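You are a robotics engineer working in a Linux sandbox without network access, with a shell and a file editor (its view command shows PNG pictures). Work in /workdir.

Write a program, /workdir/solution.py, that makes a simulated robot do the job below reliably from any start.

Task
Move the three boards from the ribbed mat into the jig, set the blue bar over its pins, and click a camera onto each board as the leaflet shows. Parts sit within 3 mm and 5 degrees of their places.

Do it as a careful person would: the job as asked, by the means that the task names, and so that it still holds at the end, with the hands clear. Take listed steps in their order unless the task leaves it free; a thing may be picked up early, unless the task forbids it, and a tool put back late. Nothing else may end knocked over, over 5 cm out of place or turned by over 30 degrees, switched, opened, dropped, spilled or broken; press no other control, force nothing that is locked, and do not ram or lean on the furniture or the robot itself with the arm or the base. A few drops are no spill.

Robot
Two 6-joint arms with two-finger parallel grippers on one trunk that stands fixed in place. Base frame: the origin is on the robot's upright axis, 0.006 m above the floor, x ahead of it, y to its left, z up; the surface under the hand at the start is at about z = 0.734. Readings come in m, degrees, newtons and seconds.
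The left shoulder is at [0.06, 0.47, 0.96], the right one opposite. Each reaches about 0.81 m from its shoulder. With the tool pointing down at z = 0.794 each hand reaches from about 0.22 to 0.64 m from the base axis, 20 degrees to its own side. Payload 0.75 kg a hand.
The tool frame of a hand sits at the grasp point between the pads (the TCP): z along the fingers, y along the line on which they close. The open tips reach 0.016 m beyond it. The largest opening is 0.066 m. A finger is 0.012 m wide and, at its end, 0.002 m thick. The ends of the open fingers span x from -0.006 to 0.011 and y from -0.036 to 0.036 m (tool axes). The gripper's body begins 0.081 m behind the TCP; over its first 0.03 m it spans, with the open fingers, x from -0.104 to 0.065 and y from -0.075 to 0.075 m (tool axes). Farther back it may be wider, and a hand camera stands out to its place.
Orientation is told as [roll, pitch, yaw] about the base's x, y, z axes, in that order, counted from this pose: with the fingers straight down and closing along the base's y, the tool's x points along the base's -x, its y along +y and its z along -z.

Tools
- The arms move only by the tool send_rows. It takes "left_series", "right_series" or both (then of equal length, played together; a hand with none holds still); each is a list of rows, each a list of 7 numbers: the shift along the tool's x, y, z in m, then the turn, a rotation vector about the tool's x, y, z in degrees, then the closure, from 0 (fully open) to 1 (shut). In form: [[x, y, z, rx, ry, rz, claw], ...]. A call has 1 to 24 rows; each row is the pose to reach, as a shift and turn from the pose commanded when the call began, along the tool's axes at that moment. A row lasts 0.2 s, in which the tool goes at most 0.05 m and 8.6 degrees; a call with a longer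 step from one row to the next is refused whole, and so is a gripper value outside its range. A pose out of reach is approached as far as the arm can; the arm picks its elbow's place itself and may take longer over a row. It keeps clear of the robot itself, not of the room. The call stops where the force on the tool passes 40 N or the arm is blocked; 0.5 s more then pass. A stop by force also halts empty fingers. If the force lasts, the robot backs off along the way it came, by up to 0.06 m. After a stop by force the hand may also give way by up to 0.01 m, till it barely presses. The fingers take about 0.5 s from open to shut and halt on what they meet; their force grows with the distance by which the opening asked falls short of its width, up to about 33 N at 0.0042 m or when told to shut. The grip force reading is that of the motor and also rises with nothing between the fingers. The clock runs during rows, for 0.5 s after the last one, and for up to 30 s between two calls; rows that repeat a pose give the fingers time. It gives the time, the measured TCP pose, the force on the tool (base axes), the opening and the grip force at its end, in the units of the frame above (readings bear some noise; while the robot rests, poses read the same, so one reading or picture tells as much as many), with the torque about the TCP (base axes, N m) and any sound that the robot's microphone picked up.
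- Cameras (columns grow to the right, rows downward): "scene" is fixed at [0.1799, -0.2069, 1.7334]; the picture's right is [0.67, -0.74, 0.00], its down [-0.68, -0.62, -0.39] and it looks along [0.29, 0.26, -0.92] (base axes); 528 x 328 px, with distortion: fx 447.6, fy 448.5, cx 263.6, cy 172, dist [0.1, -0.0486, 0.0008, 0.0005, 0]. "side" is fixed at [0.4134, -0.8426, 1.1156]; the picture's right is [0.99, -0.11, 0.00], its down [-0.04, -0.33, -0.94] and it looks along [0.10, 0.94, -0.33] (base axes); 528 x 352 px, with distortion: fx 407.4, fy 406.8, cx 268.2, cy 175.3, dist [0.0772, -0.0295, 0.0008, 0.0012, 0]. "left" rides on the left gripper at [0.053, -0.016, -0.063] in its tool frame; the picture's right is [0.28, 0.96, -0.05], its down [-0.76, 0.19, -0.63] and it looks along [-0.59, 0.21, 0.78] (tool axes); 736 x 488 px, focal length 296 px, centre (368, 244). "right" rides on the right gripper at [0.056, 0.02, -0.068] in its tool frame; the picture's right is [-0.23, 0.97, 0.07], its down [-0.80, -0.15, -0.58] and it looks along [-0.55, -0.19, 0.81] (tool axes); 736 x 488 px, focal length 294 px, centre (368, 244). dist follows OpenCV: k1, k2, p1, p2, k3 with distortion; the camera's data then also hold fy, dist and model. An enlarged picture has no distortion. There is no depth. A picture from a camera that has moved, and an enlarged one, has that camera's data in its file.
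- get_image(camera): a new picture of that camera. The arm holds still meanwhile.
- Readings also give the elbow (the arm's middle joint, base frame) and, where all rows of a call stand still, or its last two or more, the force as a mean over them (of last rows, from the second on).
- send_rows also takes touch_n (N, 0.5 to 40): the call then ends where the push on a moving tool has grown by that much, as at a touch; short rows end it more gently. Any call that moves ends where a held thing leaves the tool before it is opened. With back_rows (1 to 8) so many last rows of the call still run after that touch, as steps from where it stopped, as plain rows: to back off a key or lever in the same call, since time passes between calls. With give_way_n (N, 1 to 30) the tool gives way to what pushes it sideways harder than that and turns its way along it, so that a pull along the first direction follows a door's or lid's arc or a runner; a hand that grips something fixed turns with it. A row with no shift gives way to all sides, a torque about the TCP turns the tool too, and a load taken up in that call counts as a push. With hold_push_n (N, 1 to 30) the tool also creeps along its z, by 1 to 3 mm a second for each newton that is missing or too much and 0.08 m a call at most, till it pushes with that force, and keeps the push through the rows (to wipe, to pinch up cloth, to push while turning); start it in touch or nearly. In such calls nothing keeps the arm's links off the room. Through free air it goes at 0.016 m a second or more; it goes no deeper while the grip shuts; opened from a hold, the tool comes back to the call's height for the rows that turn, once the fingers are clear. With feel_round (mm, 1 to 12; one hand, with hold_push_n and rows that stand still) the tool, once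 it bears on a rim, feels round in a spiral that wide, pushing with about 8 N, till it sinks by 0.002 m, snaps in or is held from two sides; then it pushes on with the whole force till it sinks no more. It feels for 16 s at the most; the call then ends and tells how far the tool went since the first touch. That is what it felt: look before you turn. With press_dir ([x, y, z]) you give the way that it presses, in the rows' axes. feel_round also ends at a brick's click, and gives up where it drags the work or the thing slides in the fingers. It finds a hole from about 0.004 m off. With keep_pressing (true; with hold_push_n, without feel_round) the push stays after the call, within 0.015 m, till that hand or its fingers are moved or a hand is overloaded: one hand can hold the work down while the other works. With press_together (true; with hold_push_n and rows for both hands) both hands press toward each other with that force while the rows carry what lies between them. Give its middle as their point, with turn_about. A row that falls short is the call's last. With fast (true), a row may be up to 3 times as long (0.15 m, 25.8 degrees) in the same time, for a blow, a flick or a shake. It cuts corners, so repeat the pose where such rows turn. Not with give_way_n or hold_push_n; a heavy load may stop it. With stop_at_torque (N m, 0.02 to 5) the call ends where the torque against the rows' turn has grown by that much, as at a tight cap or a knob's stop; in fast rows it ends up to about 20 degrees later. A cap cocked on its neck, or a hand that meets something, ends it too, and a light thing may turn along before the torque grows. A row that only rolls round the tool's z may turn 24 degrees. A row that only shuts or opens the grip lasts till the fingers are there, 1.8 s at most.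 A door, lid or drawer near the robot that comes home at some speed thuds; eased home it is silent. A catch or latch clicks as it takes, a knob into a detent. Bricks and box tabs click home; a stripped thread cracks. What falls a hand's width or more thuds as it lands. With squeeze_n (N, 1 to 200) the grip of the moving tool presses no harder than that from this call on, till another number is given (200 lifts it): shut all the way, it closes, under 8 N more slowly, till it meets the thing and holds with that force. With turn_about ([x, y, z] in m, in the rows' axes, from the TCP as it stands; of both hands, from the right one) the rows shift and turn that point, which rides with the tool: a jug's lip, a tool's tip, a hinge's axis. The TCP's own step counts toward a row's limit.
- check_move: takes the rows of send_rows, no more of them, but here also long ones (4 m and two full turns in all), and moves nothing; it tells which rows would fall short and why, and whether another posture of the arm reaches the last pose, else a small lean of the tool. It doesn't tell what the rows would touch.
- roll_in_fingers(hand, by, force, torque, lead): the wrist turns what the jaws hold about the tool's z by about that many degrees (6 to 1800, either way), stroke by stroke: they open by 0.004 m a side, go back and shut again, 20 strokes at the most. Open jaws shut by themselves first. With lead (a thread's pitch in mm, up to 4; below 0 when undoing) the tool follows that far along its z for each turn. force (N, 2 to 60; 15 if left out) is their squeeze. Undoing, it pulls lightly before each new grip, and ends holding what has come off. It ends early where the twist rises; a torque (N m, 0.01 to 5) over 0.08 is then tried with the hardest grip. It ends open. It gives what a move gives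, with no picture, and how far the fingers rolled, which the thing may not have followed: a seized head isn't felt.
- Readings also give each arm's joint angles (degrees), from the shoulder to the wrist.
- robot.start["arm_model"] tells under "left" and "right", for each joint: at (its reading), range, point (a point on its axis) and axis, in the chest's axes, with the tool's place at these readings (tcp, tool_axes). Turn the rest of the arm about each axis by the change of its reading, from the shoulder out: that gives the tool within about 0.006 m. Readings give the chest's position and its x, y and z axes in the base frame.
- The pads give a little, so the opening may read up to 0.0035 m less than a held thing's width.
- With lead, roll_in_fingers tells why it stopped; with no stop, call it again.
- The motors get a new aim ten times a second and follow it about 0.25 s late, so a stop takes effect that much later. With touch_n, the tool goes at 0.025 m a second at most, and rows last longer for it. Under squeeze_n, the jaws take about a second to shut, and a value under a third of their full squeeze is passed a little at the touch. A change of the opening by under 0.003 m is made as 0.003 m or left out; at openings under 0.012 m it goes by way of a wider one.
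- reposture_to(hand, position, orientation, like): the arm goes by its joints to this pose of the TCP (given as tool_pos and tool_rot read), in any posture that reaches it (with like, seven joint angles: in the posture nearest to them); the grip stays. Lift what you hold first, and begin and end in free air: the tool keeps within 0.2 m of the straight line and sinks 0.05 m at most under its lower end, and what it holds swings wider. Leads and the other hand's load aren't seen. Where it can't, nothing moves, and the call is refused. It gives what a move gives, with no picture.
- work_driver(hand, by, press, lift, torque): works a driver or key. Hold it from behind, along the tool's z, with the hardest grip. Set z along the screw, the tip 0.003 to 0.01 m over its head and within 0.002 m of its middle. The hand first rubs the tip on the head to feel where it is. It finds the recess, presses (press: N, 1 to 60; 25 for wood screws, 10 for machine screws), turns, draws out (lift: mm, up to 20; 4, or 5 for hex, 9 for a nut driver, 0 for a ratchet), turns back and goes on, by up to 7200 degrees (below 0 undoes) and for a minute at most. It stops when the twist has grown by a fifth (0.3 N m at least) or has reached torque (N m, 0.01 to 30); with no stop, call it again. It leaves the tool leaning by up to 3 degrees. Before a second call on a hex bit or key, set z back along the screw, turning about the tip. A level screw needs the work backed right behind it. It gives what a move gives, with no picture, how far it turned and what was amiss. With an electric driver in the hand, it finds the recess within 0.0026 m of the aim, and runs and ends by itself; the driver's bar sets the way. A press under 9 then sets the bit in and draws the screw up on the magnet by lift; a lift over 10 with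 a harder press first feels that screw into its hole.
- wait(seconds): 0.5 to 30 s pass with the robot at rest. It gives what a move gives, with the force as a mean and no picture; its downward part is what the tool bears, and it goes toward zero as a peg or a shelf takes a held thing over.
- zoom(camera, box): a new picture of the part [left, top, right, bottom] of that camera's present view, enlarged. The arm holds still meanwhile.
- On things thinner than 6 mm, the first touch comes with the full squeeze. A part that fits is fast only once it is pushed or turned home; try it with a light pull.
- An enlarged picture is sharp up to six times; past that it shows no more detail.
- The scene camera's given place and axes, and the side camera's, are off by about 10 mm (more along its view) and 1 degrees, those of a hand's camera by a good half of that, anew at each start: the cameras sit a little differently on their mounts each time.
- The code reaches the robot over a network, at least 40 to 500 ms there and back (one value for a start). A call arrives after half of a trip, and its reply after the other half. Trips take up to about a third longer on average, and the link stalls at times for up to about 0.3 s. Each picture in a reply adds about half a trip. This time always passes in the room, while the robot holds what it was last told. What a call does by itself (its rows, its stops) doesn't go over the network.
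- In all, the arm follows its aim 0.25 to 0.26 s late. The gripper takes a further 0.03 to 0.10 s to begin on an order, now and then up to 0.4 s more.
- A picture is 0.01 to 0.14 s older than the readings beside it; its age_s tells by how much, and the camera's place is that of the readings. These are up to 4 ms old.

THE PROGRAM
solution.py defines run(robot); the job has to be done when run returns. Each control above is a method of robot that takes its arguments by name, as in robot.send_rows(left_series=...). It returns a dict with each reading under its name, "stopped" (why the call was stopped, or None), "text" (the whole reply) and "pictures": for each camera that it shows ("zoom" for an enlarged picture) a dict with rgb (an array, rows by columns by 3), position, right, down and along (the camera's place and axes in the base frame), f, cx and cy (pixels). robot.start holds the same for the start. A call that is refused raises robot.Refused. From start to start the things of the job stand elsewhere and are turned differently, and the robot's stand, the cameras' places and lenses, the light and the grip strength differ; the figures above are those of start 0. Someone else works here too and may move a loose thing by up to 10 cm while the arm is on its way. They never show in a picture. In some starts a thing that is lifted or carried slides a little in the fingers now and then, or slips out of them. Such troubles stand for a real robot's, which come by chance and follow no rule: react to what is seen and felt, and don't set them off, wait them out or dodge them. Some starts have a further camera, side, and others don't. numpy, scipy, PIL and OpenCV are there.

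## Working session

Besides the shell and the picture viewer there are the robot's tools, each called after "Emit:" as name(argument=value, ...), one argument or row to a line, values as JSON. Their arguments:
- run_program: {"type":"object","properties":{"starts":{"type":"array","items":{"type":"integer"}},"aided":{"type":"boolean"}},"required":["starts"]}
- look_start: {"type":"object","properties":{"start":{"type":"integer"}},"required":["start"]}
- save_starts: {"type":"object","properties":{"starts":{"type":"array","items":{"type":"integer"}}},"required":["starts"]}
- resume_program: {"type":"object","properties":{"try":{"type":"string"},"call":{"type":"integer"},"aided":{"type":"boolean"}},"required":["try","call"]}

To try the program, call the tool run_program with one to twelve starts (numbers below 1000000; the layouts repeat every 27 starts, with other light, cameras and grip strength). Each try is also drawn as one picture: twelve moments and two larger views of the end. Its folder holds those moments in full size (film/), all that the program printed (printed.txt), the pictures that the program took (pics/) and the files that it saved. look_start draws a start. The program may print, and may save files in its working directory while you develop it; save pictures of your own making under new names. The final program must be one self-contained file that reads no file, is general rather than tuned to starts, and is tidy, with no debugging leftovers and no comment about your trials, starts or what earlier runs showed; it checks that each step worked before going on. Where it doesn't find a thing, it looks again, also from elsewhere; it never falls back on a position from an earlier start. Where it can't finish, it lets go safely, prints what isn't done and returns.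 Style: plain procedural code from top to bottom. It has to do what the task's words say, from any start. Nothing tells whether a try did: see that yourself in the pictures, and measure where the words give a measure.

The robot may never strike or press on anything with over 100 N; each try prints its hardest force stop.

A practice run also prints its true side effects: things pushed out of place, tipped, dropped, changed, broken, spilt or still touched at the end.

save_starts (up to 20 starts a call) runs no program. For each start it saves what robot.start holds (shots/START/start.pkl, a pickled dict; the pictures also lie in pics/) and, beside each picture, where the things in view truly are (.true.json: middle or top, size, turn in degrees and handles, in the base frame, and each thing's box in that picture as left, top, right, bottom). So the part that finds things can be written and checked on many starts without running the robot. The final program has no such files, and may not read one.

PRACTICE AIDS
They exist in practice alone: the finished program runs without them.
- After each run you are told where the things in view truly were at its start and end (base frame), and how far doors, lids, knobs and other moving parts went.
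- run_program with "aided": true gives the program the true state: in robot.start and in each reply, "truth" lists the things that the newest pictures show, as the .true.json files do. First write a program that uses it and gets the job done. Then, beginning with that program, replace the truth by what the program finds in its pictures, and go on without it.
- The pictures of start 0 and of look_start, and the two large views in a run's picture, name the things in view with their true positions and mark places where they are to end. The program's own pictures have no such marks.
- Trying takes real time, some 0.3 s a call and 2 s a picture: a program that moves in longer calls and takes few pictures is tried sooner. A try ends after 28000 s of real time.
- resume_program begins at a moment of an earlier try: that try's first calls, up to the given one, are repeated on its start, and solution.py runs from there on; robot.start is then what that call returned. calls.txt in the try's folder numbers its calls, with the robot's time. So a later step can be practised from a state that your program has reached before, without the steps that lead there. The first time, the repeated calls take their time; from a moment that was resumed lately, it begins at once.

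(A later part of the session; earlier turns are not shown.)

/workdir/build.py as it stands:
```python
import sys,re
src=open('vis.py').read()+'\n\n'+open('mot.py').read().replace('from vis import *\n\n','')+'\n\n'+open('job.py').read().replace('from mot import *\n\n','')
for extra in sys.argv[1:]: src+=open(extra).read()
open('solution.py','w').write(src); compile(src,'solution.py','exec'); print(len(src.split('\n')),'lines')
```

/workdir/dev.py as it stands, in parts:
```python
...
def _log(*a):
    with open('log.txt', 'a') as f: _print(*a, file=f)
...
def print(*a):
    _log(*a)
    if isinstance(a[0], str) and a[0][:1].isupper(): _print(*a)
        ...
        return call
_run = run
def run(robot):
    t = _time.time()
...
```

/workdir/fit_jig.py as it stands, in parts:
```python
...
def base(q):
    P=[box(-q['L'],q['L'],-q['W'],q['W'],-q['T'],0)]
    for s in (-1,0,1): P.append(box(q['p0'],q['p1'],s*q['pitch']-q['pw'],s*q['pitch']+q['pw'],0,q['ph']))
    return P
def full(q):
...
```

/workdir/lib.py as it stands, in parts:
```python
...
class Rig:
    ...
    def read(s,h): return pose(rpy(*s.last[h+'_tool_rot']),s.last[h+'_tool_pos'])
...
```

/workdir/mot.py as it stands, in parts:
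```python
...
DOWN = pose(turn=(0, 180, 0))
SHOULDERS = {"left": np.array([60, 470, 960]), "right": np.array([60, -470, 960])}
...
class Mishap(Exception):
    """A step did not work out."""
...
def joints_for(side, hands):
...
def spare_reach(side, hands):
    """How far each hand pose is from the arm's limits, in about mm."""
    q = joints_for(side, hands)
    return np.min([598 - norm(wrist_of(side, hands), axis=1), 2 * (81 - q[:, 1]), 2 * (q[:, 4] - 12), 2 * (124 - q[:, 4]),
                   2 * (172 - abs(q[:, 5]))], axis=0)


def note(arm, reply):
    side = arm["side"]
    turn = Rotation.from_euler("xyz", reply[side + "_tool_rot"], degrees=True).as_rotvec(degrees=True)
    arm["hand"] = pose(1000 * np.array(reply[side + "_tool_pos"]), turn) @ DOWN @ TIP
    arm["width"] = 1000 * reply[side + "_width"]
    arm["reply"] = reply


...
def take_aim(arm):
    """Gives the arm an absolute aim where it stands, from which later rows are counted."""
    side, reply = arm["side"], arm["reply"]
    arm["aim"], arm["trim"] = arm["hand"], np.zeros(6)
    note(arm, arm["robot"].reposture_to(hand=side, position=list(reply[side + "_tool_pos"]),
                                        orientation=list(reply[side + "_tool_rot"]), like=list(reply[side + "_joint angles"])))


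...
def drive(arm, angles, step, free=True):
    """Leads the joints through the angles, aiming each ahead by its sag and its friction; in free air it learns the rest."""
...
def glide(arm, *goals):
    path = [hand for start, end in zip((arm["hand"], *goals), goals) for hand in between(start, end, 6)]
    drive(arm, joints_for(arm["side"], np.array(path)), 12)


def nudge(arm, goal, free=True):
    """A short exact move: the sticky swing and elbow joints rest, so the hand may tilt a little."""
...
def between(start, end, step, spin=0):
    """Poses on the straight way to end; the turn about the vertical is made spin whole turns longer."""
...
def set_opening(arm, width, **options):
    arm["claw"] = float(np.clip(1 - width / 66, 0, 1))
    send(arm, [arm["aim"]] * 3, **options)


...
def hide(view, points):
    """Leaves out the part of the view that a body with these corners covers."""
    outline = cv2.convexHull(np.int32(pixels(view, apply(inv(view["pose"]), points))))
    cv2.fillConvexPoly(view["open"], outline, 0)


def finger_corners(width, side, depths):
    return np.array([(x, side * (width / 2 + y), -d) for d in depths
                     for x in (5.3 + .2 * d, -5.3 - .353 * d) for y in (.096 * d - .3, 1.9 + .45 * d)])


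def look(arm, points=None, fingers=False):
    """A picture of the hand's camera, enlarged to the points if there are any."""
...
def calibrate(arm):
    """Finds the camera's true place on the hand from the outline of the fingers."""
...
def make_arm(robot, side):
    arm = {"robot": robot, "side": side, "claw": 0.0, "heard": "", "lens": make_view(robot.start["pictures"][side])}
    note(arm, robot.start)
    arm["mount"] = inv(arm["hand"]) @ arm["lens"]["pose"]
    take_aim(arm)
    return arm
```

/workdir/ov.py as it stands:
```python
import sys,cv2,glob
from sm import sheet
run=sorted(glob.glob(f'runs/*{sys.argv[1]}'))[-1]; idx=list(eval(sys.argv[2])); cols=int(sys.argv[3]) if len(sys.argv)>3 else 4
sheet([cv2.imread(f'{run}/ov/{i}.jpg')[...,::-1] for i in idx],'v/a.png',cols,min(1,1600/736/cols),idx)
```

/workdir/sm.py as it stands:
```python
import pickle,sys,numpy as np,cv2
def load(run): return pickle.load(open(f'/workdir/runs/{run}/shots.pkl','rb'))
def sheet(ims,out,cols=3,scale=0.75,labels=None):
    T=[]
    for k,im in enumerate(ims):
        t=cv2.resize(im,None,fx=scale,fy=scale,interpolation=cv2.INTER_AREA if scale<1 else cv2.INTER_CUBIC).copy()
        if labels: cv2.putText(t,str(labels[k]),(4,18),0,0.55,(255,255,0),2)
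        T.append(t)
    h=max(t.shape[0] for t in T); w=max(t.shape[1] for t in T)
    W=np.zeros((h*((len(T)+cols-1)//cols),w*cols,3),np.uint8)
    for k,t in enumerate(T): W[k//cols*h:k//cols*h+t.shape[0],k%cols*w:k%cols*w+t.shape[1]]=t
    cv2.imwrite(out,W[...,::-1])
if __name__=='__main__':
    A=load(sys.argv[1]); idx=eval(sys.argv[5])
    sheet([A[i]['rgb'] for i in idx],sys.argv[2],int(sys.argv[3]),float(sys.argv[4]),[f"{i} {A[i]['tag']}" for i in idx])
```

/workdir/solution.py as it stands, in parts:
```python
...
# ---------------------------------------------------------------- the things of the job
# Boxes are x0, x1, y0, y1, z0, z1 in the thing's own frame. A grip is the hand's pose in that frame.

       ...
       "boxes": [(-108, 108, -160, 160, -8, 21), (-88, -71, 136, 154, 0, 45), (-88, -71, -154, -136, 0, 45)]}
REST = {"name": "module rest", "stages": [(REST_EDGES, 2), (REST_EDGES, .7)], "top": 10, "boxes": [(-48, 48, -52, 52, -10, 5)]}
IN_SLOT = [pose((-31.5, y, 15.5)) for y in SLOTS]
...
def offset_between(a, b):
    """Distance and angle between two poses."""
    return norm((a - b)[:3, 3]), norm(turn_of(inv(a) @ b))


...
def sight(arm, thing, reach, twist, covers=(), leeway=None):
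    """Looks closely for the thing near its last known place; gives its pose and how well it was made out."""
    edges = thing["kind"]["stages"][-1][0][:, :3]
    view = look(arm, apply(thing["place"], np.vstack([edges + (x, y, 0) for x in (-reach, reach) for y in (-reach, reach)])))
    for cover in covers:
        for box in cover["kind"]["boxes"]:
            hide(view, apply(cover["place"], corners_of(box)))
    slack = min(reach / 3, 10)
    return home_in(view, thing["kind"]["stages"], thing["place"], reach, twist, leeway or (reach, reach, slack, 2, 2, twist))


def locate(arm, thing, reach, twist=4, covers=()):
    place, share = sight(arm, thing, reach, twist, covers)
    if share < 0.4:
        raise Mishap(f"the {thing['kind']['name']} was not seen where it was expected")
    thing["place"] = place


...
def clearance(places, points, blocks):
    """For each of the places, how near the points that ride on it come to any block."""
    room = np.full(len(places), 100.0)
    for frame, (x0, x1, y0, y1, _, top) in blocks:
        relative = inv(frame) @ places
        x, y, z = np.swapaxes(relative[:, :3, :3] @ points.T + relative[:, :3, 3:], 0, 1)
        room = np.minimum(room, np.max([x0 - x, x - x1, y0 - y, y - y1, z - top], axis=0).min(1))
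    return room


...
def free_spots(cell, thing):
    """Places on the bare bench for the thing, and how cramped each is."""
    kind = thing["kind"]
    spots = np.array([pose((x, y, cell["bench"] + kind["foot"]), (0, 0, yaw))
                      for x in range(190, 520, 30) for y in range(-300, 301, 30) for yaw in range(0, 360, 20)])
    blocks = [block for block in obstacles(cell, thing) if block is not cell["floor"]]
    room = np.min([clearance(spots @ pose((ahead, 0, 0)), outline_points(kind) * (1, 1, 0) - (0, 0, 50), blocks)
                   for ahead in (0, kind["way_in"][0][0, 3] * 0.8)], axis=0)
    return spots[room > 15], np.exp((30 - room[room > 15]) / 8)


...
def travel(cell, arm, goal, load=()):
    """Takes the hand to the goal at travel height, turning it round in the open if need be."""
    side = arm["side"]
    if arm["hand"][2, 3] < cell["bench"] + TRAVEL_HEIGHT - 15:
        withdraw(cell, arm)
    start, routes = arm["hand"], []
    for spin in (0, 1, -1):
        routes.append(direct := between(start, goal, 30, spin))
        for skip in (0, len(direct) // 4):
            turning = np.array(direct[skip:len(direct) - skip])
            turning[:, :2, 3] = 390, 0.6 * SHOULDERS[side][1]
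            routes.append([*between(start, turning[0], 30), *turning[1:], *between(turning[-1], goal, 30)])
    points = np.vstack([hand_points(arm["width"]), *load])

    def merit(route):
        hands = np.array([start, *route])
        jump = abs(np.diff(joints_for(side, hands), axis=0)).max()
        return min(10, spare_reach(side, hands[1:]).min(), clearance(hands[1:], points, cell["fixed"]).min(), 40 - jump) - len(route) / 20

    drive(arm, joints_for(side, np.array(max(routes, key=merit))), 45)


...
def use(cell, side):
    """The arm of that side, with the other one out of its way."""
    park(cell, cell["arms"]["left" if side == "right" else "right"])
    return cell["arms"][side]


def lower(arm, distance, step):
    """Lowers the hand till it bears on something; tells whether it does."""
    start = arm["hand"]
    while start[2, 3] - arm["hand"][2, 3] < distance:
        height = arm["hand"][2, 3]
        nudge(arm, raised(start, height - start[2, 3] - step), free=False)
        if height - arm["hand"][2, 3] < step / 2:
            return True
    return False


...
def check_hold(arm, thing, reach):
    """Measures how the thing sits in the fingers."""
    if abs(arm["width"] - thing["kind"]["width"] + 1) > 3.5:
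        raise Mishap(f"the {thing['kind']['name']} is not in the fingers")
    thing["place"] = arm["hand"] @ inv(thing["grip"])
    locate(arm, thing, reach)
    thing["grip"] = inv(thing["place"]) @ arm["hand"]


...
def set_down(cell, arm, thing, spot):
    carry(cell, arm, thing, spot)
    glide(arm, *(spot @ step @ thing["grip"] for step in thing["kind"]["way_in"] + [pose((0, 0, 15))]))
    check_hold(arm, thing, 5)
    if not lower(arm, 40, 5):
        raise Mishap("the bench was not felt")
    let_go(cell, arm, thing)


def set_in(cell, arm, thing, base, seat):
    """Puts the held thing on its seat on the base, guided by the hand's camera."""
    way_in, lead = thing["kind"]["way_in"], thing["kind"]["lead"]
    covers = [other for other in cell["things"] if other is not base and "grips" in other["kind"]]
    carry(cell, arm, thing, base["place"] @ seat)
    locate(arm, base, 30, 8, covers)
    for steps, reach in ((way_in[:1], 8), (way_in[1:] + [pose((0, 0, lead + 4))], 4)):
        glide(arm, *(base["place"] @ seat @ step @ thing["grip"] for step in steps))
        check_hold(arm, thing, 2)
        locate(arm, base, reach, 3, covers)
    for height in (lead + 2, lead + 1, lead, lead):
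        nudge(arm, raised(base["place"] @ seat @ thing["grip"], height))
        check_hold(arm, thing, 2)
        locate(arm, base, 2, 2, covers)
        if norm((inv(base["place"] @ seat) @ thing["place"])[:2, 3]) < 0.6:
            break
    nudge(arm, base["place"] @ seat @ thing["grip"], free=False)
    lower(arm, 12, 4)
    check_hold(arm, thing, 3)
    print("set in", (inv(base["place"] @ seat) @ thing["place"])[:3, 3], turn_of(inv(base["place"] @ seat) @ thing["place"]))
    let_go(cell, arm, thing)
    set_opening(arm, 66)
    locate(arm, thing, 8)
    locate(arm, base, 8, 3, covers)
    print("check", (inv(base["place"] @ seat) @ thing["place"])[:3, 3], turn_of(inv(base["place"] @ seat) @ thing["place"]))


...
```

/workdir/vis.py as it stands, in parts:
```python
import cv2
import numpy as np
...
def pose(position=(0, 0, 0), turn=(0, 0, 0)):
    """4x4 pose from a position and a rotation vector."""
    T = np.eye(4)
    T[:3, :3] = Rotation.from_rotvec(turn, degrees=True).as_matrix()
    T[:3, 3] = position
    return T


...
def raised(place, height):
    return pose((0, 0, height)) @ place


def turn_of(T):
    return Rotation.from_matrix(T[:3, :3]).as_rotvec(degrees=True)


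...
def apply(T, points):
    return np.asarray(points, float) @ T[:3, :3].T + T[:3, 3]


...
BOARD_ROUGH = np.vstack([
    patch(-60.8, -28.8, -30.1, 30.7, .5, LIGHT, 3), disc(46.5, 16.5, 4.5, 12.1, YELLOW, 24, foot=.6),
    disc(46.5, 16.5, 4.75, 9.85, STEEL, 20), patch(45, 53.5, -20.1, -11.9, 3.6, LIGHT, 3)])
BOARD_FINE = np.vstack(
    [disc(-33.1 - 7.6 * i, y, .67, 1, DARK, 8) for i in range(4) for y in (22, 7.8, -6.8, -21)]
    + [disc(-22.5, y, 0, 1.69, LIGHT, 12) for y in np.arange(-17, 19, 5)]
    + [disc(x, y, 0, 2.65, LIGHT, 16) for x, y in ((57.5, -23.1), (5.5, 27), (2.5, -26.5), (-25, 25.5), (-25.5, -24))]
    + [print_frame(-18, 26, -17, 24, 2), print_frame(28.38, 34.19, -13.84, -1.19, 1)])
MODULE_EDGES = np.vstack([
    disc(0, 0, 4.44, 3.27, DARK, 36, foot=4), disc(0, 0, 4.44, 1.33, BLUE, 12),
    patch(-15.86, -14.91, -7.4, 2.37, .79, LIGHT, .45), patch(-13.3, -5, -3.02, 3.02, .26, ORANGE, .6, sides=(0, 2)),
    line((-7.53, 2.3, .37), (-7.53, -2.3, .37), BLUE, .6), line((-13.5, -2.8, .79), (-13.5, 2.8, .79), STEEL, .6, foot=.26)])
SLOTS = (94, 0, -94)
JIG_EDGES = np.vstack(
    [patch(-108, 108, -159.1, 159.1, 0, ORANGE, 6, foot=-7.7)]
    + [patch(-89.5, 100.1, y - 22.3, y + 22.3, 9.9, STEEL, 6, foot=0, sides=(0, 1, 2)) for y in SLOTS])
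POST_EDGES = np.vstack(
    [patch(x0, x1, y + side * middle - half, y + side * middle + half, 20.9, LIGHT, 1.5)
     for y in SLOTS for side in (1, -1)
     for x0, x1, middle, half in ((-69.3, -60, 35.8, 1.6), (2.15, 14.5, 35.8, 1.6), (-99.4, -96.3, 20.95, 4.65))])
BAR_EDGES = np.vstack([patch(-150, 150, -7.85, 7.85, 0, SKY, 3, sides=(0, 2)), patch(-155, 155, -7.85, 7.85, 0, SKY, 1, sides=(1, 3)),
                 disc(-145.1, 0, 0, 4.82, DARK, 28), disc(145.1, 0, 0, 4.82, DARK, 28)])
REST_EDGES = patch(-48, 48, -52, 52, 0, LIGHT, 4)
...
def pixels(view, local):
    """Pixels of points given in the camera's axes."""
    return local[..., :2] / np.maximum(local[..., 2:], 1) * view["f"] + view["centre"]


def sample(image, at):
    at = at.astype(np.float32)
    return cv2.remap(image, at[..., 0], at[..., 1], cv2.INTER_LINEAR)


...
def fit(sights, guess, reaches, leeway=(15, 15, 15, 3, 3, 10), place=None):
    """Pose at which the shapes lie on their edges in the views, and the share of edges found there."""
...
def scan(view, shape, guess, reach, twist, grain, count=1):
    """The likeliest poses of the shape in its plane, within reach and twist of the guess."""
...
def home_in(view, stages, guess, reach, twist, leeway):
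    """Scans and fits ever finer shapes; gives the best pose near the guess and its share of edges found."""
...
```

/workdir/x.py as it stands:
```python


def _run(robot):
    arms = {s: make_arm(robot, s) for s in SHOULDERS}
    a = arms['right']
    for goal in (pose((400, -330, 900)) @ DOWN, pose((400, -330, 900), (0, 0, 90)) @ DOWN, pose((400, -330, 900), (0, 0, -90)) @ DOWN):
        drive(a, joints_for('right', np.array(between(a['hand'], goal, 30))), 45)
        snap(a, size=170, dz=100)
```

```bash
cd /workdir && cp job.py job_old.py && cat > job.py <<'E'
from mot import *

# ---------------------------------------------------------------- the things of the job
# Boxes are x0, x1, y0, y1, z0, z1 in the thing's own frame. A grip is the hand's pose in that frame.


def make_grips(x, low, leans, flips=(0, 1), ends=(0,)):
    """Grips across the thing's y axis with the fingers' lowest corner at x and low, and how awkward each is.
    The camera looks 37 degrees across the fingers, and sees best when that is straight down."""
    grips, awkward = [], []
    for lean, flip, end in product(leans, flips, ends):
        corner = 5 * np.sin(np.radians(lean))
        grips.append(pose(turn=(0, 0, end)) @ pose((x + corner, 0, low + abs(corner)), (0, -lean, 0))
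                     @ pose(turn=(0, 0, 180 * flip)) @ DOWN)
        awkward.append(((lean + 37 - 74 * flip) / 42) ** 4 + (lean / 40) ** 2)
    return {"grips": np.array(grips), "awkward": np.array(awkward)}


def laying_out(*steps):
    """A lifted board's printer hangs from its hinge, so the board comes down nose up and backwards to lay it out."""
    return [pose((61 + ahead, 0, height), (0, -tilt, 0)) @ pose((-61, 0, 0)) for ahead, height, tilt in steps]


BOARD = {"name": "board", "stages": [(BOARD_ROUGH, 1.5), (BOARD_FINE, .3)], "top": 20, "foot": 5.5, "apart": 45,
         "boxes": [(-62, 61, -31, 31, -5.5, 4), (61, 130, -41, 41, -5.5, 35), (61, 100, -41, 41, -66, 0)],
         "width": 61, "opening": 66, "squeeze": 200, "travel": 145, "lead": 15, "rolls": (0, 3, -3, 6, -6),
         "way_in": laying_out((25, 62, 15), (0, 42, 8), (0, 24, 0)),
         "way_down": laying_out((70, 80, 15), (30, 52, 15), (0, 31, 0), (0, 15, 0)),
         **make_grips(4, -4.2, range(-15, 46, 5))}
BAR = {"name": "bar", "stages": [(BAR_EDGES, 2), (BAR_EDGES, .6)], "top": 17, "foot": 17, "apart": 100,
       "boxes": [(-155, 155, -8, 8, -17, 0)],
       "width": 16, "opening": 36, "squeeze": 200, "travel": 110, "lead": 29, "rolls": (0,),
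       "way_in": [pose((0, 0, 50)), pose((0, 0, 36))], "way_down": [pose((0, 0, 20))],
       **make_grips(-65, -10, range(0, 26, 5), flips=(1,), ends=(0, 180))}
CAMERA = {"name": "camera", "stages": [(MODULE_EDGES, .5), (MODULE_EDGES, .2)], "top": 12, "foot": .3, "apart": 25,
          "boxes": [(-17.4, -13.5, -8.1, 3.1, -.3, .9), (-13.5, -4, -3.1, 3.1, -.3, .4), (-4.2, 4.2, -4.2, 4.2, -.3, 4.5)],
          "width": 8.3, "opening": 22, "squeeze": 14, "travel": 95, "lead": 6, "rolls": (0, 4, -4, 8, -8, 12, -12),
          "way_in": [pose((0, 0, 28)), pose((0, 0, 12))], "way_down": [pose((0, 0, 18))],
          **make_grips(0, 1, range(-30, 46, 5))}
JIG = {"name": "jig", "stages": [(JIG_EDGES, 3), (np.vstack([JIG_EDGES, POST_EDGES]), .6)], "top": 8, "apart": 100,
       "boxes": [(-108, 108, -160, 160, -8, 21), (-88, -71, 136, 154, 0, 45), (-88, -71, -154, -136, 0, 45)]}
REST = {"name": "module rest", "stages": [(REST_EDGES, 2), (REST_EDGES, .7)], "top": 10, "apart": 100,
        "boxes": [(-48, 48, -52, 52, -10, 5)]}
IN_SLOT = [pose((-31.5, y, 15.5)) for y in SLOTS]
ON_PINS = [pose((-79.5, 0, 34), (0, 0, turn)) for turn in (90, -90)]
ON_BOARD = pose((46.77, -5.02, 1.35))
PLATFORM = (np.eye(4), (-500, 135, -800, 800, 0, 833))
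BEHIND_JIG = (160, 600, -900, 900, 0, 300)
MAT_UNDER_BOARD = (-85, 155, -65, 65, -20, -6)
BENCH_POINTS = [(490, 230), (500, -100), (340, -150), (500, -340), (350, 90), (500, 80), (430, 380), (380, -380), (600, 330), (600, -420)]
TRAVEL_HEIGHT = 100


def corners_of(box):
    return np.array(list(product(box[:2], box[2:4], box[4:])))


def offset_between(a, b):
    """Distance and angle between two poses."""
    return norm((a - b)[:3, 3]), norm(turn_of(inv(a) @ b))


def things_of(cell, kind):
    return [thing for thing in cell["things"] if thing["kind"] is kind]


# ---------------------------------------------------------------- planning


def obstacles(cell, but=None):
    return cell["fixed"] + [(thing["place"], box) for thing in cell["things"] if thing is not but for box in thing["kind"]["boxes"]]


def clearance(places, points, blocks):
    """For each of the places, how near the points that ride on it come to any block."""
    room = np.full(len(places), 100.0)
    for frame, (x0, x1, y0, y1, _, top) in blocks:
        relative = inv(frame) @ places
        x, y, z = np.swapaxes(relative[:, :3, :3] @ points.T + relative[:, :3, 3:], 0, 1)
        room = np.minimum(room, np.max([x0 - x, x - x1, y0 - y, y - y1, z - top], axis=0).min(1))
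    return room


def hand_points(opening):
    body = [(x, side * y, -depth) for side in (1, -1)
            for x, y, depth in ((28, 75, 80), (-28, 75, 80), (28, 45, 80), (-28, 45, 80), (-106, 25, 111), (-85, 25, 118),
                                (56, 28, 72), (66, 28, 88))]
    return np.vstack([body] + [finger_corners(opening, side, (25, 40, 55)) for side in (1, -1)])


def outline_points(kind):
    return np.array([(x, y, box[4]) for box in kind["boxes"] for x in np.linspace(*box[:2], 7) for y in np.linspace(*box[2:4], 3)])


def backed_off(hands, height):
    """Hand poses that much higher: the first 30 mm straight up, the rest half way back along the fingers."""
    hands = np.array(hands)
    slant = np.maximum(np.asarray(height) - 30, 0)[..., None] / 2
    hands[..., :2, 3] += slant * hands[..., :2, 2] / hands[..., 2:3, 2]
    hands[..., 2, 3] += height
    return hands


def aloft(cell, hands, height=TRAVEL_HEIGHT):
    return backed_off(hands, np.maximum(cell["bench"] + height - hands[..., 2, 3], 0))


def strain(cell, side, thing, places, grips, way=()):
    """Grows as taking the thing, or putting it by that way, brings the hand near the arm's limits or other things."""
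    kind = thing["kind"]
    stations = [places @ step @ grips for step in (*way[:1], np.eye(4))]
    reach = np.min([spare_reach(side, hands) for hands in stations + [aloft(cell, stations[0], kind["travel"])]], axis=0)
    room = np.min([clearance(hands, hand_points(kind["opening"]), obstacles(cell, thing)) for hands in stations], axis=0)
    return np.exp(np.minimum((15 - reach) / 6, 20)) + np.exp(np.minimum((8 - room) / 4, 20))


def eased(cell, side, thing, goal, grips):
    """For each grip, the least strain of putting the thing at the goal, and the sideways tilt that gives it."""
    kind = thing["kind"]
    costs = np.array([(roll / 4) ** 2 + strain(cell, side, thing, goal @ pose(turn=(roll, 0, 0)), grips, kind["way_in"])
                      for roll in kind["rolls"]])
    return costs.min(0), np.take(kind["rolls"], costs.argmin(0))


def free_spots(cell, thing):
    """Places on the bare bench for the thing, and how cramped each is."""
    kind = thing["kind"]
    spots = np.array([pose((x, y, cell["bench"] + kind["foot"]), (0, 0, yaw))
                      for x in range(190, 520, 30) for y in range(-300, 301, 30) for yaw in range(0, 360, 20)])
    blocks = [block for block in obstacles(cell, thing) if block is not cell["floor"]]
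    room = np.min([clearance(spots @ pose((ahead, 0, 0)), outline_points(kind) * (1, 1, 0) - (0, 0, 50), blocks)
                   for ahead in (0, kind["way_down"][0][0, 3] * 0.6)], axis=0)
    return spots[room > 15], np.exp((30 - room[room > 15]) / 8)


def plan(cell, thing, base, seats):
    """The best arm and grip for moving the thing, and its seat; or a free spot, if it has to be taken anew there."""
    kind = thing["kind"]
    grips, awkward = kind["grips"], kind["awkward"]
    takes = sorted((cost, side, i) for side in SHOULDERS
                   for i, cost in enumerate(awkward + strain(cell, side, thing, thing["place"], grips)))
    puts = sorted((cost, side, i, k) for side in SHOULDERS for k, seat in enumerate(seats)
                  for i, cost in enumerate(awkward + eased(cell, side, thing, base["place"] @ seat, grips)[0]))
    take_cost = {(side, i): cost for cost, side, i in takes}
    cost, side, i, k = min((cost + take_cost[side, i], side, i, k) for cost, side, i, k in puts)
    best = {"cost": cost, "side": side, "grip": grips[i], "seat": seats[k]}
    relay_cost = 4 + 6 * thing.get("relays", 0)
    if cost > takes[0][0] + puts[0][0] + relay_cost:
        spots, cramped = free_spots(cell, thing)
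        onward = np.min([cost + strain(cell, side, thing, spots, grips[i]) for cost, side, i, _ in puts[:5]], axis=0)
        for cost, side, i in takes[:8]:
            total = relay_cost + cost + strain(cell, side, thing, spots, grips[i], kind["way_down"]) + cramped + onward
            if total.min(initial=np.inf) < best["cost"]:
                best = {"cost": total.min(), "side": side, "grip": grips[i], "spot": spots[total.argmin()]}
    return best


# ---------------------------------------------------------------- moving about


def travel(cell, arm, goal, load=()):
    """Takes the hand to the goal at travel height, turning it round in the open if need be."""
    side = arm["side"]
    if arm["hand"][2, 3] < cell["bench"] + TRAVEL_HEIGHT - 15:
        withdraw(cell, arm)
    start, routes = arm["hand"], []
    for spin in (0, 1, -1):
        routes.append(direct := between(start, goal, 30, spin))
        for skip in (0, len(direct) // 4):
            turning = np.array(direct[skip:len(direct) - skip])
            turning[:, :2, 3] = 390, 0.6 * SHOULDERS[side][1]
            routes.append([*between(start, turning[0], 30), *turning[1:], *between(turning[-1], goal, 30)])
    points = np.vstack([hand_points(arm["width"]), *load])

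    def merit(route):
        hands = np.array([start, *route])
        jump = abs(np.diff(joints_for(side, hands), axis=0)).max()
        return min(10, spare_reach(side, hands[1:]).min(), clearance(hands[1:], points, cell["fixed"]).min(), 40 - jump) - len(route) / 20

    drive(arm, joints_for(side, np.array(max(routes, key=merit))), 45)


def withdraw(cell, arm, height=TRAVEL_HEIGHT):
    glide(arm, raised(arm["hand"], 30), aloft(cell, arm["hand"], max(height, arm["hand"][2, 3] + 31 - cell["bench"])))


def park(cell, arm):
    place = pose((300, 1.1 * SHOULDERS[arm["side"]][1], 950)) @ DOWN
    if offset_between(arm["hand"], place)[0] > 30:
        travel(cell, arm, place)


def use(cell, side):
    """The arm of that side, with the other one out of its way."""
    park(cell, cell["arms"]["left" if side == "right" else "right"])
    return cell["arms"][side]


def lower(arm, distance, step):
    """Lowers the hand till it bears on something; tells whether it does."""
    start = arm["hand"]
    while start[2, 3] - arm["hand"][2, 3] < distance:
        height = arm["hand"][2, 3]
        nudge(arm, raised(start, height - start[2, 3] - step), free=False)
        if height - arm["hand"][2, 3] < step / 2:
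            return True
    return False


# ---------------------------------------------------------------- looking


def sight(arm, thing, reach, twist, covers=()):
    """Looks closely for the thing near its last known place; gives its pose and how well it was made out."""
    edges = thing["kind"]["stages"][-1][0][:, :3]
    view = look(arm, apply(thing["place"], np.vstack([edges + (x, y, 0) for x in (-reach, reach) for y in (-reach, reach)])))
    for cover in covers:
        for box in cover["kind"]["boxes"]:
            hide(view, apply(cover["place"], corners_of(box)))
    return home_in(view, thing["kind"]["stages"], thing["place"], reach, twist, (reach, reach, min(reach / 3, 10), 2, 2, twist))


def locate(arm, thing, reach, twist=4, covers=()):
    place, share = sight(arm, thing, reach, twist, covers)
    if share < 0.4:
        raise Mishap(f"the {thing['kind']['name']} was not seen where it was expected")
    thing["place"] = place


def on_sample_card(view, place):
    beside = pixels(view, apply(inv(view["pose"]) @ place, [[(0, 36, -5), (0, -36, -5), (-70, 0, -5)]]))
    red, green, blue = sample(view["rgb"], beside)[0].T
    return np.sum((green > 1.6 * blue) & (red > green) & (red < 1.4 * green)) >= 2


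def discover(cell, arm, view, kind, centre, reach, count):
    """Adds things of the kind that the view shows, each checked in an enlarged picture, till that many are known."""
    shape, grain = kind["stages"][0]
    for guess in scan(view, shape, centre, reach, 180, grain * (1 + (reach > 150) / 2), 2 * count):
        known = things_of(cell, kind)
        place, share = fit([(view, shape)], guess, grain * np.array([4, 3, 2, 1.4, 1]), (15, 15, 8, 2, 2, 10))
        if len(known) < count and share > 0.6 and all(offset_between(thing["place"], place)[0] > kind["apart"] for thing in known):
            place, share = sight(arm, {"kind": kind, "place": place}, 5 * grain, 5)
            if share > 0.55 and not on_sample_card(view, place):
                cell["things"].append({"kind": kind, "place": place})


def overlook(cell, point, height):
    """Brings the nearer hand to where its camera looks down on the point."""
    side = "left" if point[1] > 0 else "right"
    arm = use(cell, side)
    x, y = point - SHOULDERS[side][:2]
    out = np.clip(np.hypot(x, y) - 0.25 * height, 260, 560 - 0.2 * height)
    set_opening(arm, 66)
    travel(cell, arm, pose((*SHOULDERS[side][:2], cell["bench"] + height), (0, 0, np.degrees(np.arctan2(y, x))))
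           @ pose((out, 0, 0)) @ DOWN)
    return arm


def survey(cell, wanted, points, reach):
    """Looks round one point after another till the wanted number of each kind is known; tells whether it is."""
    for point in np.array(points):
        if all(len(things_of(cell, kind)) >= count for kind, count in wanted):
            break
        arm = overlook(cell, point, min(reach + 80, 280))
        centre = pose((*point, cell["bench"]))
        view = look(arm, apply(centre, corners_of((-reach - 15, reach + 15) * 2 + (0, 15))))
        for kind, count in wanted:
            if len(things_of(cell, kind)) < count:
                discover(cell, arm, view, kind, raised(centre, kind["top"]), reach, count)
    return all(len(things_of(cell, kind)) >= count for kind, count in wanted)


# ---------------------------------------------------------------- handling


def pick(cell, arm, thing, grip):
    kind = thing["kind"]
    set_opening(arm, kind["opening"])
    travel(cell, arm, aloft(cell, thing["place"] @ grip))
    locate(arm, thing, 30, 10)
    for height, reach in ((35, 8), (14, 4)):
        glide(arm, backed_off(thing["place"] @ grip, height))
        locate(arm, thing, reach)
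    nudge(arm, raised(thing["place"] @ grip, 8))
    locate(arm, thing, 2, 2)
    for _ in range(3):
        nudge(arm, thing["place"] @ grip)
        if offset_between(arm["hand"], thing["place"] @ grip)[0] < 0.8:
            break
    set_opening(arm, 0, squeeze_n=kind["squeeze"])
    thing["grip"] = inv(thing["place"]) @ arm["hand"]
    withdraw(cell, arm, kind["travel"])
    check_hold(arm, thing, 5)


def check_hold(arm, thing, reach):
    """Measures how the thing sits in the fingers."""
    if abs(arm["width"] - thing["kind"]["width"] + 1) > 3.5:
        raise Mishap(f"the {thing['kind']['name']} is not in the fingers")
    thing["place"] = arm["hand"] @ inv(thing["grip"])
    locate(arm, thing, reach)
    thing["grip"] = inv(thing["place"]) @ arm["hand"]


def carry(cell, arm, thing, goal):
    kind, grip = thing["kind"], thing["grip"]
    travel(cell, arm, aloft(cell, goal @ grip, kind["travel"]), [apply(inv(grip), outline_points(kind))])
    check_hold(arm, thing, 5)


def let_go(arm, thing):
    thing["place"] = arm["hand"] @ inv(thing.pop("grip"))
    set_opening(arm, min(thing["kind"]["width"] + 5, 66))
    glide(arm, raised(arm["hand"], 30))


def set_down(cell, arm, thing, spot):
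    way = thing["kind"]["way_down"]
    carry(cell, arm, thing, spot @ way[0])
    glide(arm, *(spot @ step @ thing["grip"] for step in way))
    check_hold(arm, thing, 5)
    if not lower(arm, 40, 5):
        raise Mishap("the bench was not felt")
    let_go(arm, thing)
    thing["relays"] = thing.get("relays", 0) + 1


def set_in(cell, arm, thing, base, seat):
    """Puts the held thing on its seat on the base, guided by the hand's camera."""
    way, lead = thing["kind"]["way_in"], thing["kind"]["lead"]
    covers = [other for other in cell["things"] if other["kind"] is not base["kind"] and "grips" in other["kind"]]

    def tilted():
        roll = eased(cell, arm["side"], thing, base["place"] @ seat, thing["grip"][None])[1][0]
        print("roll", roll)
        return seat @ pose(turn=(roll, 0, 0))

    carry(cell, arm, thing, base["place"] @ tilted() @ way[0])
    locate(arm, base, 30, 8, covers)
    goal = tilted()
    for steps, reach in ((way[:1], 8), (way[1:], 4)):
        glide(arm, *(base["place"] @ goal @ step @ thing["grip"] for step in steps))
        check_hold(arm, thing, 2)
        locate(arm, base, reach, 3, covers)
    for height in (lead + 2, lead + 1, lead, lead):
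        nudge(arm, raised(base["place"] @ goal @ thing["grip"], height))
        check_hold(arm, thing, 2)
        locate(arm, base, 2, 2, covers)
        if norm((thing["place"] - base["place"] @ goal)[:2, 3]) < 0.6:
            break
    nudge(arm, base["place"] @ goal @ thing["grip"], free=False)
    lower(arm, 12, 3)
    check_hold(arm, thing, 3)
    locate(arm, base, 3, 2, covers)
    print("set in", (inv(base["place"] @ seat) @ thing["place"])[:3, 3], turn_of(inv(base["place"] @ seat) @ thing["place"]))
    let_go(arm, thing)
    locate(arm, thing, 6)
    locate(arm, base, 6, 3, covers)
    print("check", (inv(base["place"] @ seat) @ thing["place"])[:3, 3], turn_of(inv(base["place"] @ seat) @ thing["place"]))


def bring(cell, kind, base, seats):
    """Brings the handiest thing of the kind to a seat on the base, by way of the bench if no one grip suits both ends."""
    things = [thing for thing in things_of(cell, kind) if "seat" not in thing]
    while True:
        way, thing = min(((plan(cell, thing, base, seats), thing) for thing in things), key=lambda pair: pair[0]["cost"])
        things = [thing]
        print(kind["name"], thing["place"][:3, 3], f"cost {way['cost']:.1f}", way["side"], way["grip"][:3, 2], way["grip"][0, 0] > 0, way.get("spot", np.eye(4))[:3, 3])
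        arm = use(cell, way["side"])
        pick(cell, arm, thing, way["grip"])
        if "spot" not in way:
            set_in(cell, arm, thing, base, way["seat"])
            thing["seat"] = way["seat"]
            return thing
        set_down(cell, arm, thing, way["spot"])


def set_up(robot):
    cell = {"arms": {side: make_arm(robot, side) for side in SHOULDERS}, "things": [], "bench": 740.0, "fixed": [PLATFORM]}
    for arm in cell["arms"].values():
        park(cell, arm)
        calibrate(arm)
    if not survey(cell, [(BOARD, 3), (JIG, 1), (BAR, 1), (REST, 1)], BENCH_POINTS, 300):
        raise Mishap("not all things were found")
    jig = things_of(cell, JIG)[0]
    cell["bench"] = np.mean([thing["place"][2, 3] - thing["kind"]["top"] for thing in cell["things"]])
    cell["floor"] = (np.eye(4), (-2000, 2000, -2000, 2000, 0, cell["bench"]))
    cell["fixed"] += [cell["floor"], (jig["place"], BEHIND_JIG)]
    cell["fixed"] += [(board["place"], MAT_UNDER_BOARD) for board in things_of(cell, BOARD)]
    return cell


def work(cell):
    jig = things_of(cell, JIG)[0]
    for seat in IN_SLOT[sum("seat" in board for board in things_of(cell, BOARD)):]:
        bring(cell, BOARD, jig, [seat])
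    if "seat" not in things_of(cell, BAR)[0]:
        bring(cell, BAR, jig, ON_PINS)
    survey(cell, [(CAMERA, 4)], [things_of(cell, REST)[0]["place"][:2, 3]], 70)
    print([(t["kind"]["name"], t["place"][:3, 3]) for t in cell["things"]])
    board = max(things_of(cell, BOARD), key=lambda board: board["seat"][1, 3])
    bring(cell, CAMERA, board, [ON_BOARD])


def run(robot):
    work(set_up(robot))
E
sed -i 's/^import cv2$/from itertools import product\n\nimport cv2/' vis.py
python - <<'E'
s=open('/workdir/dev.py').read()
s=s.replace("_run = run\n",'''KINDS = {k['name']: k for k in (BOARD, BAR, CAMERA, JIG, REST)}
def checkpoint(cell, label=''):
    state = dict(cell, things=[dict(t, kind=t['kind']['name']) for t in cell['things']],
                 arms={s: {k: v for k, v in a.items() if k not in ('robot', 'lens', 'reply')} | {'lens': {'f': a['lens']['f'], 'centre': a['lens']['centre'], 'shape': a['lens']['open'].shape}} for s, a in cell['arms'].items()})
    _pickle.dump(state, open(f'state{_calls[0]}.pkl', 'wb')); _log(f'== state {_calls[0]} {label} cpu {_time.process_time():.0f}')
def restore(robot):
    global _cell
    import base64
    cell = _cell = _pickle.loads(base64.b64decode(_STATE)); _calls[0] = _CALL
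    for t in cell['things']: t['kind'] = KINDS[t['kind']]
    for a in cell['arms'].values():
        a['robot'] = robot; a['lens']['open'] = np.ones(a['lens']['shape'], np.uint8)
    reply = robot.wait(seconds=0.5)
    for a in cell['arms'].values(): note(a, reply)
    return cell
_bring = bring
def bring(cell, kind, *a):
    checkpoint(cell, kind['name']); r = _bring(cell, kind, *a); checkpoint(cell, 'after'); return r
_set_in = set_in
def set_in(cell, *a):
    checkpoint(cell, 'set_in'); return _set_in(cell, *a)
_run = run
''')
open('/workdir/dev.py','w').write(s)
open('/workdir/build.py','w').write('''import sys,base64,re
src=open('vis.py').read()+'\\n\\n'+open('mot.py').read().replace('from vis import *\\n\\n','')+'\\n\\n'+open('job.py').read().replace('from mot import *\\n\\n','')
for extra in sys.argv[1:]:
    if extra.endswith('.pkl'): src+=f"\\n_STATE = {base64.b64encode(open(extra,'rb').read())!r}\\n_CALL = {re.findall('[0-9]+',extra)[-1]}\\n"
    else: src+=open(extra).read()
open('solution.py','w').write(src); compile(src,'solution.py','exec'); print(len(src.split('\\n')),'lines')
''')
E
python build.py dev.py
```

```text
914 lines
```

Emit:
run_program(
  starts=[0],
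)

```text
start 0: the program ran to its end; ended at 114 s after 58 calls; force stops 0; side effects: cam board a printer is still touched; picture: runs/020_start0/film.png
truly, at the start (base frame, m): terminal board middle [0.418, 0.369, 0.754], turned 130.0 degrees; terminal board middle [0.481, 0.261, 0.754], turned -63.0 degrees; terminal board middle [0.5, 0.171, 0.754], turned -72.0 degrees; hold-down bar middle [0.375, -0.146, 0.743], turned 93.0 degrees; scanner camera module middle [0.503, -0.333, 0.752], turned -68.0 degrees; scanner camera module middle [0.519, -0.378, 0.752], turned -57.0 degrees; scanner camera module middle [0.551, -0.315, 0.752], turned -69.0 degrees; scanner camera module middle [0.567, -0.36, 0.752], turned 95.0 degrees; first receipt printer middle [0.343, 0.309, 0.759], turned to -12.9 degrees (shut 0.0, open 40.0); module rest middle [0.535, -0.344, 0.742], turned -70.0 degrees; ribbed foam mat middle [0.49, 0.283, 0.741], turned -63.0 degrees; third receipt printer middle [0.59, 0.2, 0.766], turned to 0.0 degrees (shut 0.0, open 40.0); second receipt printer middle [0.566, 0.302, 0.766], turned to 0.0 degrees (shut 0.0, open 40.0)
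truly, at the end (base frame, m): terminal board middle [0.263, -0.021, 0.74], turned 12.0 degrees; terminal board middle [0.481, 0.261, 0.754], turned -63.0 degrees; terminal board middle [0.5, 0.172, 0.754], turned -72.0 degrees; hold-down bar middle [0.375, -0.146, 0.743], turned 93.0 degrees; scanner camera module middle [0.503, -0.333, 0.752], turned -68.0 degrees; scanner camera module middle [0.519, -0.378, 0.752], turned -57.0 degrees; scanner camera module middle [0.551, -0.315, 0.752], turned -69.0 degrees; scanner camera module middle [0.567, -0.36, 0.752], turned 95.0 degrees; first receipt printer middle [0.245, 0.071, 0.752], turned to -0.0 degrees (shut 0.0, open 40.0); ribbed foam mat middle [0.49, 0.283, 0.741], turned -63.0 degrees; third receipt printer middle [0.59, 0.2, 0.766], turned to 0.0 degrees (shut 0.0, open 40.0); second receipt printer middle [0.566, 0.302, 0.766], turned to 0.0 degrees (shut 0.0, open 40.0); carton of foam pads middle [0.716, 0.436, 0.872], turned -120.0 degrees; carton of dome sheets middle [0.717, 0.44, 0.817], turned -115.0 degrees
truly, parts that move: first receipt printer turns from 0 (shut) to 40 (open) degrees: -12.9 at the start, -85 to 1 on the way, -0 at the end; third receipt printer turns from 0 (shut) to 40 (open) degrees: 0 at the start, 0 to 0 on the way, 0 at the end; second receipt printer turns from 0 (shut) to 40 (open) degrees: 0 at the start, 0 to 0 on the way, 0 at the end
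^^^^^^^^^
  File "solution.py", line 703, in pick
    locate(arm, thing, reach)
    ~~~~~~^^^^^^^^^^^^^^^^^^^
  File "solution.py", line 645, in locate
    raise Mishap(f"the {thing['kind']['name']} was not seen where it was expected")
<run_path>.Mishap: the board was not seen where it was expected

real 63 cpu 6
```

```bash
cd /workdir && cat runs/020_start0/log.txt | cut -c1-200 | head -50
```

```text
  #1 c12 board discover<survey r7.5 q0.83 d[ 0.6 -0.8 -3.8] [ 0.1  0.7 -0.1]
  #2 c13 board discover<survey r7.5 q0.87 d[ 0.3 -1.5 -3.1] [-0.   1.1 -0.2]
  #3 c14 board discover<survey r7.5 q0.93 d[-0.6 -0.4 -1.1] [-0.  -0.9  0. ]
  #4 c19 jig discover<survey r15 q0.82 d[-0.3 -0.  -0.4] [ 0. -0.  0.]
  #5 c20 module rest discover<survey r10 q0.93 d[-0.8 -0.2  1. ] [-0.6  0.5 -0.3]
  #6 c24 bar discover<survey r10 q0.86 d[-0.6 -0.4 -0.7] [ 5.2 -0.4  0.2]
== state 24 board cpu 4
board [420.6 363.7 752.7] cost 10.4 left [ 0.2  0.  -1. ] True [250.   60.  739.5]
  #7 c28 board pick r30 q0.85 d[-0.7 -3.5  2.9] [0.9 0.  1.2]
  #8 c30 board pick r8 q0.92 d[-1.2 -1.3 -0.1] [0.3 0.4 0.1]
  #9 c32 board pick r4 q0.90 d[-0.8 -0.7  0.2] [ 0.2  0.3 -0. ]
    nudge c33 [ 0.7  1.7 -6.3] miss [-0.3  0.2 -0.3] spare [73.] F[-1.7, 0.4, 0.8] w66.0
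  #10 c34 board pick r2 q0.90 d[-0.1 -0.3  0. ] [-0.1  0.   0. ]
    nudge c35 [ 0.2  0.1 -7.7] miss [ 0.4 -0.6  0.3] spare [70.8] F[-1.7, 0.0, 1.1] w66.0
    nudge c36 [-0.4  0.6 -0.3] miss [-0.5  0.  -0.5] spare [70.9] F[-1.5, 0.1, 1.1] w66.0
  #11 c40 board check_hold<pick r5 q0.91 d[-0.1 -0.8  0. ] [ 0.1  0.2 -0.3]
  #12 c43 board check_hold<carry r5 q0.86 d[-0.  0. -0.] [-0.1  0.  -0. ]
  #13 c46 board check_hold<set_down r5 q0.86 d[-0.  0. -0.] [ 0.  -0.6  0. ]
    nudge c47 [ 0.  0. -5.] miss [ 0.1 -0.5 -0.6] spare [54.1] F[-0.3, 0.1, 0.0] w60.0
    nudge c48 [-0.1  0.5 -5. ] miss [ 0.3 -0.8  0.1] spare [52.9] F[-0.2, 1.4, 0.8] w60.0
    nudge c49 [-0.3  0.8 -5. ] miss [ 0.3 -0.7  3.8] spare [52.7] F[-1.0, 2.8, 6.6] w60.0
board [250.6  60.7 741.8] cost 6.4 right [ 0.5  0.  -0.9] True [0. 0. 0.]
  #14 c56 board pick r30 q0.86 d[-6.5  3.7 -0.1] [1.5 0.7 3.9]
  #15 c58 board pick r8 q0.14 d[-3.4  4.1  2. ] [-0.3  0.4 -2.7]
Traceback (most recent call last):
  File "solution.py", line 904, in run
    try: _run(_Robot(robot))
         ~~~~^^^^^^^^^^^^^^^
  File "solution.py", line 826, in run
    work(set_up(robot))
    ~~~~^^^^^^^^^^^^^^^
  File "solution.py", line 816, in work
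    bring(cell, BOARD, jig, [seat])
    ~~~~~^^^^^^^^^^^^^^^^^^^^^^^^^^
  File "solution.py", line 897, in bring
    checkpoint(cell, kind['name']); r = _bring(cell, kind, *a); checkpoint(cell, 'after'); return r
                                        ~~~~~~^^^^^^^^^^^^^^^^
  File "solution.py", line 790, in bring
    pick(cell, arm, thing, way["grip"])
    ~~~~^^^^^^^^^^^^^^^^^^^^^^^^^^^^^^^
  File "solution.py", line 703, in pick
    locate(arm, thing, reach)
    ~~~~~~^^^^^^^^^^^^^^^^^^^
  File "solution.py", line 645, in locate
    raise Mishap(f"the {thing['kind']['name']} was not seen where it was expected")
<run_path>.Mishap: the board was not seen where it was expected
```

```bash
cd /workdir && python ov.py start0 "(14,15)" 2
```

```text
(no output)
```

View /workdir/v/a.png

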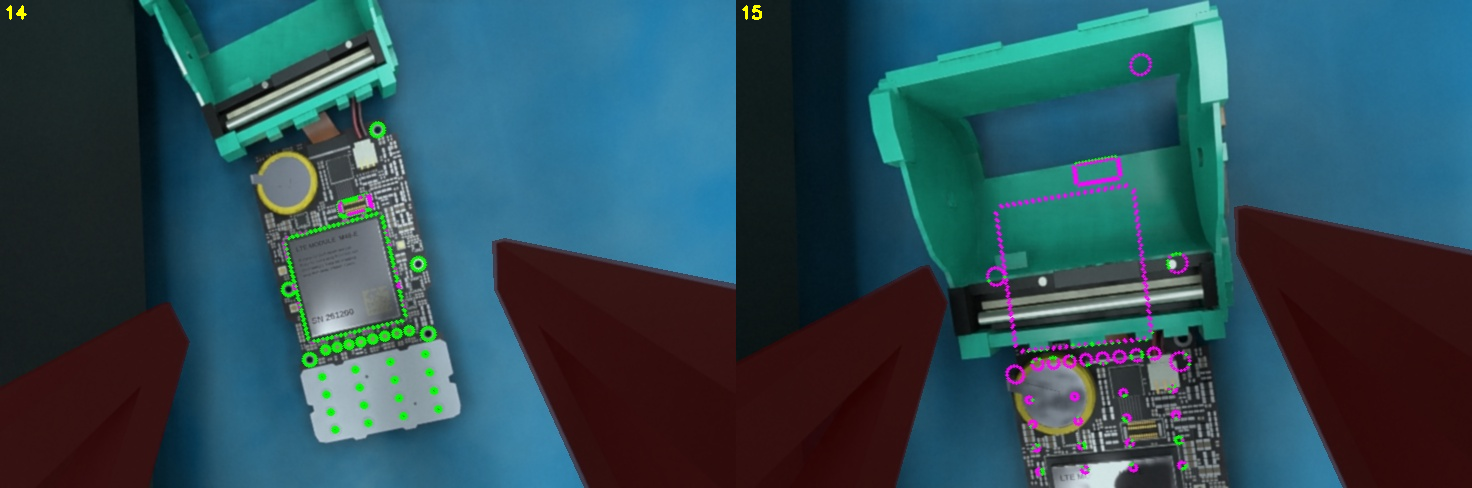

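```bash
cd /workdir && python - <<'E'
s=open('job.py').read()
a=s.index('def bring('); b=s.index('def set_up(')
s=s[:a]+'''def recover(cell, arm, thing):
    """Gets the hand clear after a mishap. Unless the thing is still held it is looked for anew; gives it if it is found."""
    kind = thing["kind"]
    if "grip" in thing and holds(arm, thing):
        withdraw(cell, arm, kind["travel"])
        take_aim(arm)
        return thing
    if "grip" in thing:
        thing["place"] = arm["hand"] @ inv(thing.pop("grip"))
    set_opening(arm, max(arm["width"], min(kind["width"] + 5, 66)))
    withdraw(cell, arm)
    take_aim(arm)
    count = len(things_of(cell, kind))
    cell["things"] = [other for other in cell["things"] if other is not thing]
    around = [thing["place"][:2, 3] + 1.5 * kind["field"] * np.array(step) for step in sorted(product((0, -1, 1), repeat=2), key=norm)]
    if survey(cell, [(kind, count)], around, kind["field"]):
        cell["things"][-1]["relays"] = thing.get("relays", 0)
        return cell["things"][-1]
    return None


def bring(cell, kind, base, seats):
    """Brings the handiest thing of the kind to a seat on the base, by way of the bench if no one grip suits both ends."""
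    thing = None
    for _ in range(10):
        if thing is None or "grip" not in thing:
            things = [thing] if thing else [thing for thing in things_of(cell, kind) if "seat" not in thing]
            if not things:
                raise Mishap(f"no {kind['name']} is left to take")
            way, thing = min(((plan(cell, thing, base, seats), thing) for thing in things), key=lambda pair: pair[0]["cost"])
            print(kind["name"], thing["place"][:3, 3], f"cost {way['cost']:.1f}", way["side"], way["grip"][:3, 2], way["grip"][0, 0] > 0, way.get("spot", np.eye(4))[:3, 3])
        arm = use(cell, way["side"])
        try:
            if "grip" not in thing:
                pick(cell, arm, thing, way["grip"])
            if "spot" in way:
                set_down(cell, arm, thing, way["spot"])
            else:
                set_in(cell, arm, thing, base, way["seat"])
                thing["seat"] = way["seat"]
                return thing
        except Mishap as mishap:
            print("Trying again, as", mishap)
            thing = recover(cell, arm, thing)
    raise Mishap(f"the {kind['name']} could not be put in its place")


'''+s[b:]
s=s.replace('''def check_hold(arm, thing, reach):
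    """Measures how the thing sits in the fingers."""
    if abs(arm["width"] - thing["kind"]["width"] + 1) > 3.5:
''','''def holds(arm, thing):
    return abs(arm["width"] - thing["kind"]["width"] + 1) < 3.5


def check_hold(arm, thing, reach):
    """Measures how the thing sits in the fingers."""
    if not holds(arm, thing):
''')
open('job.py','w').write(s)
E
python build.py dev.py
```

```text
949 lines
```

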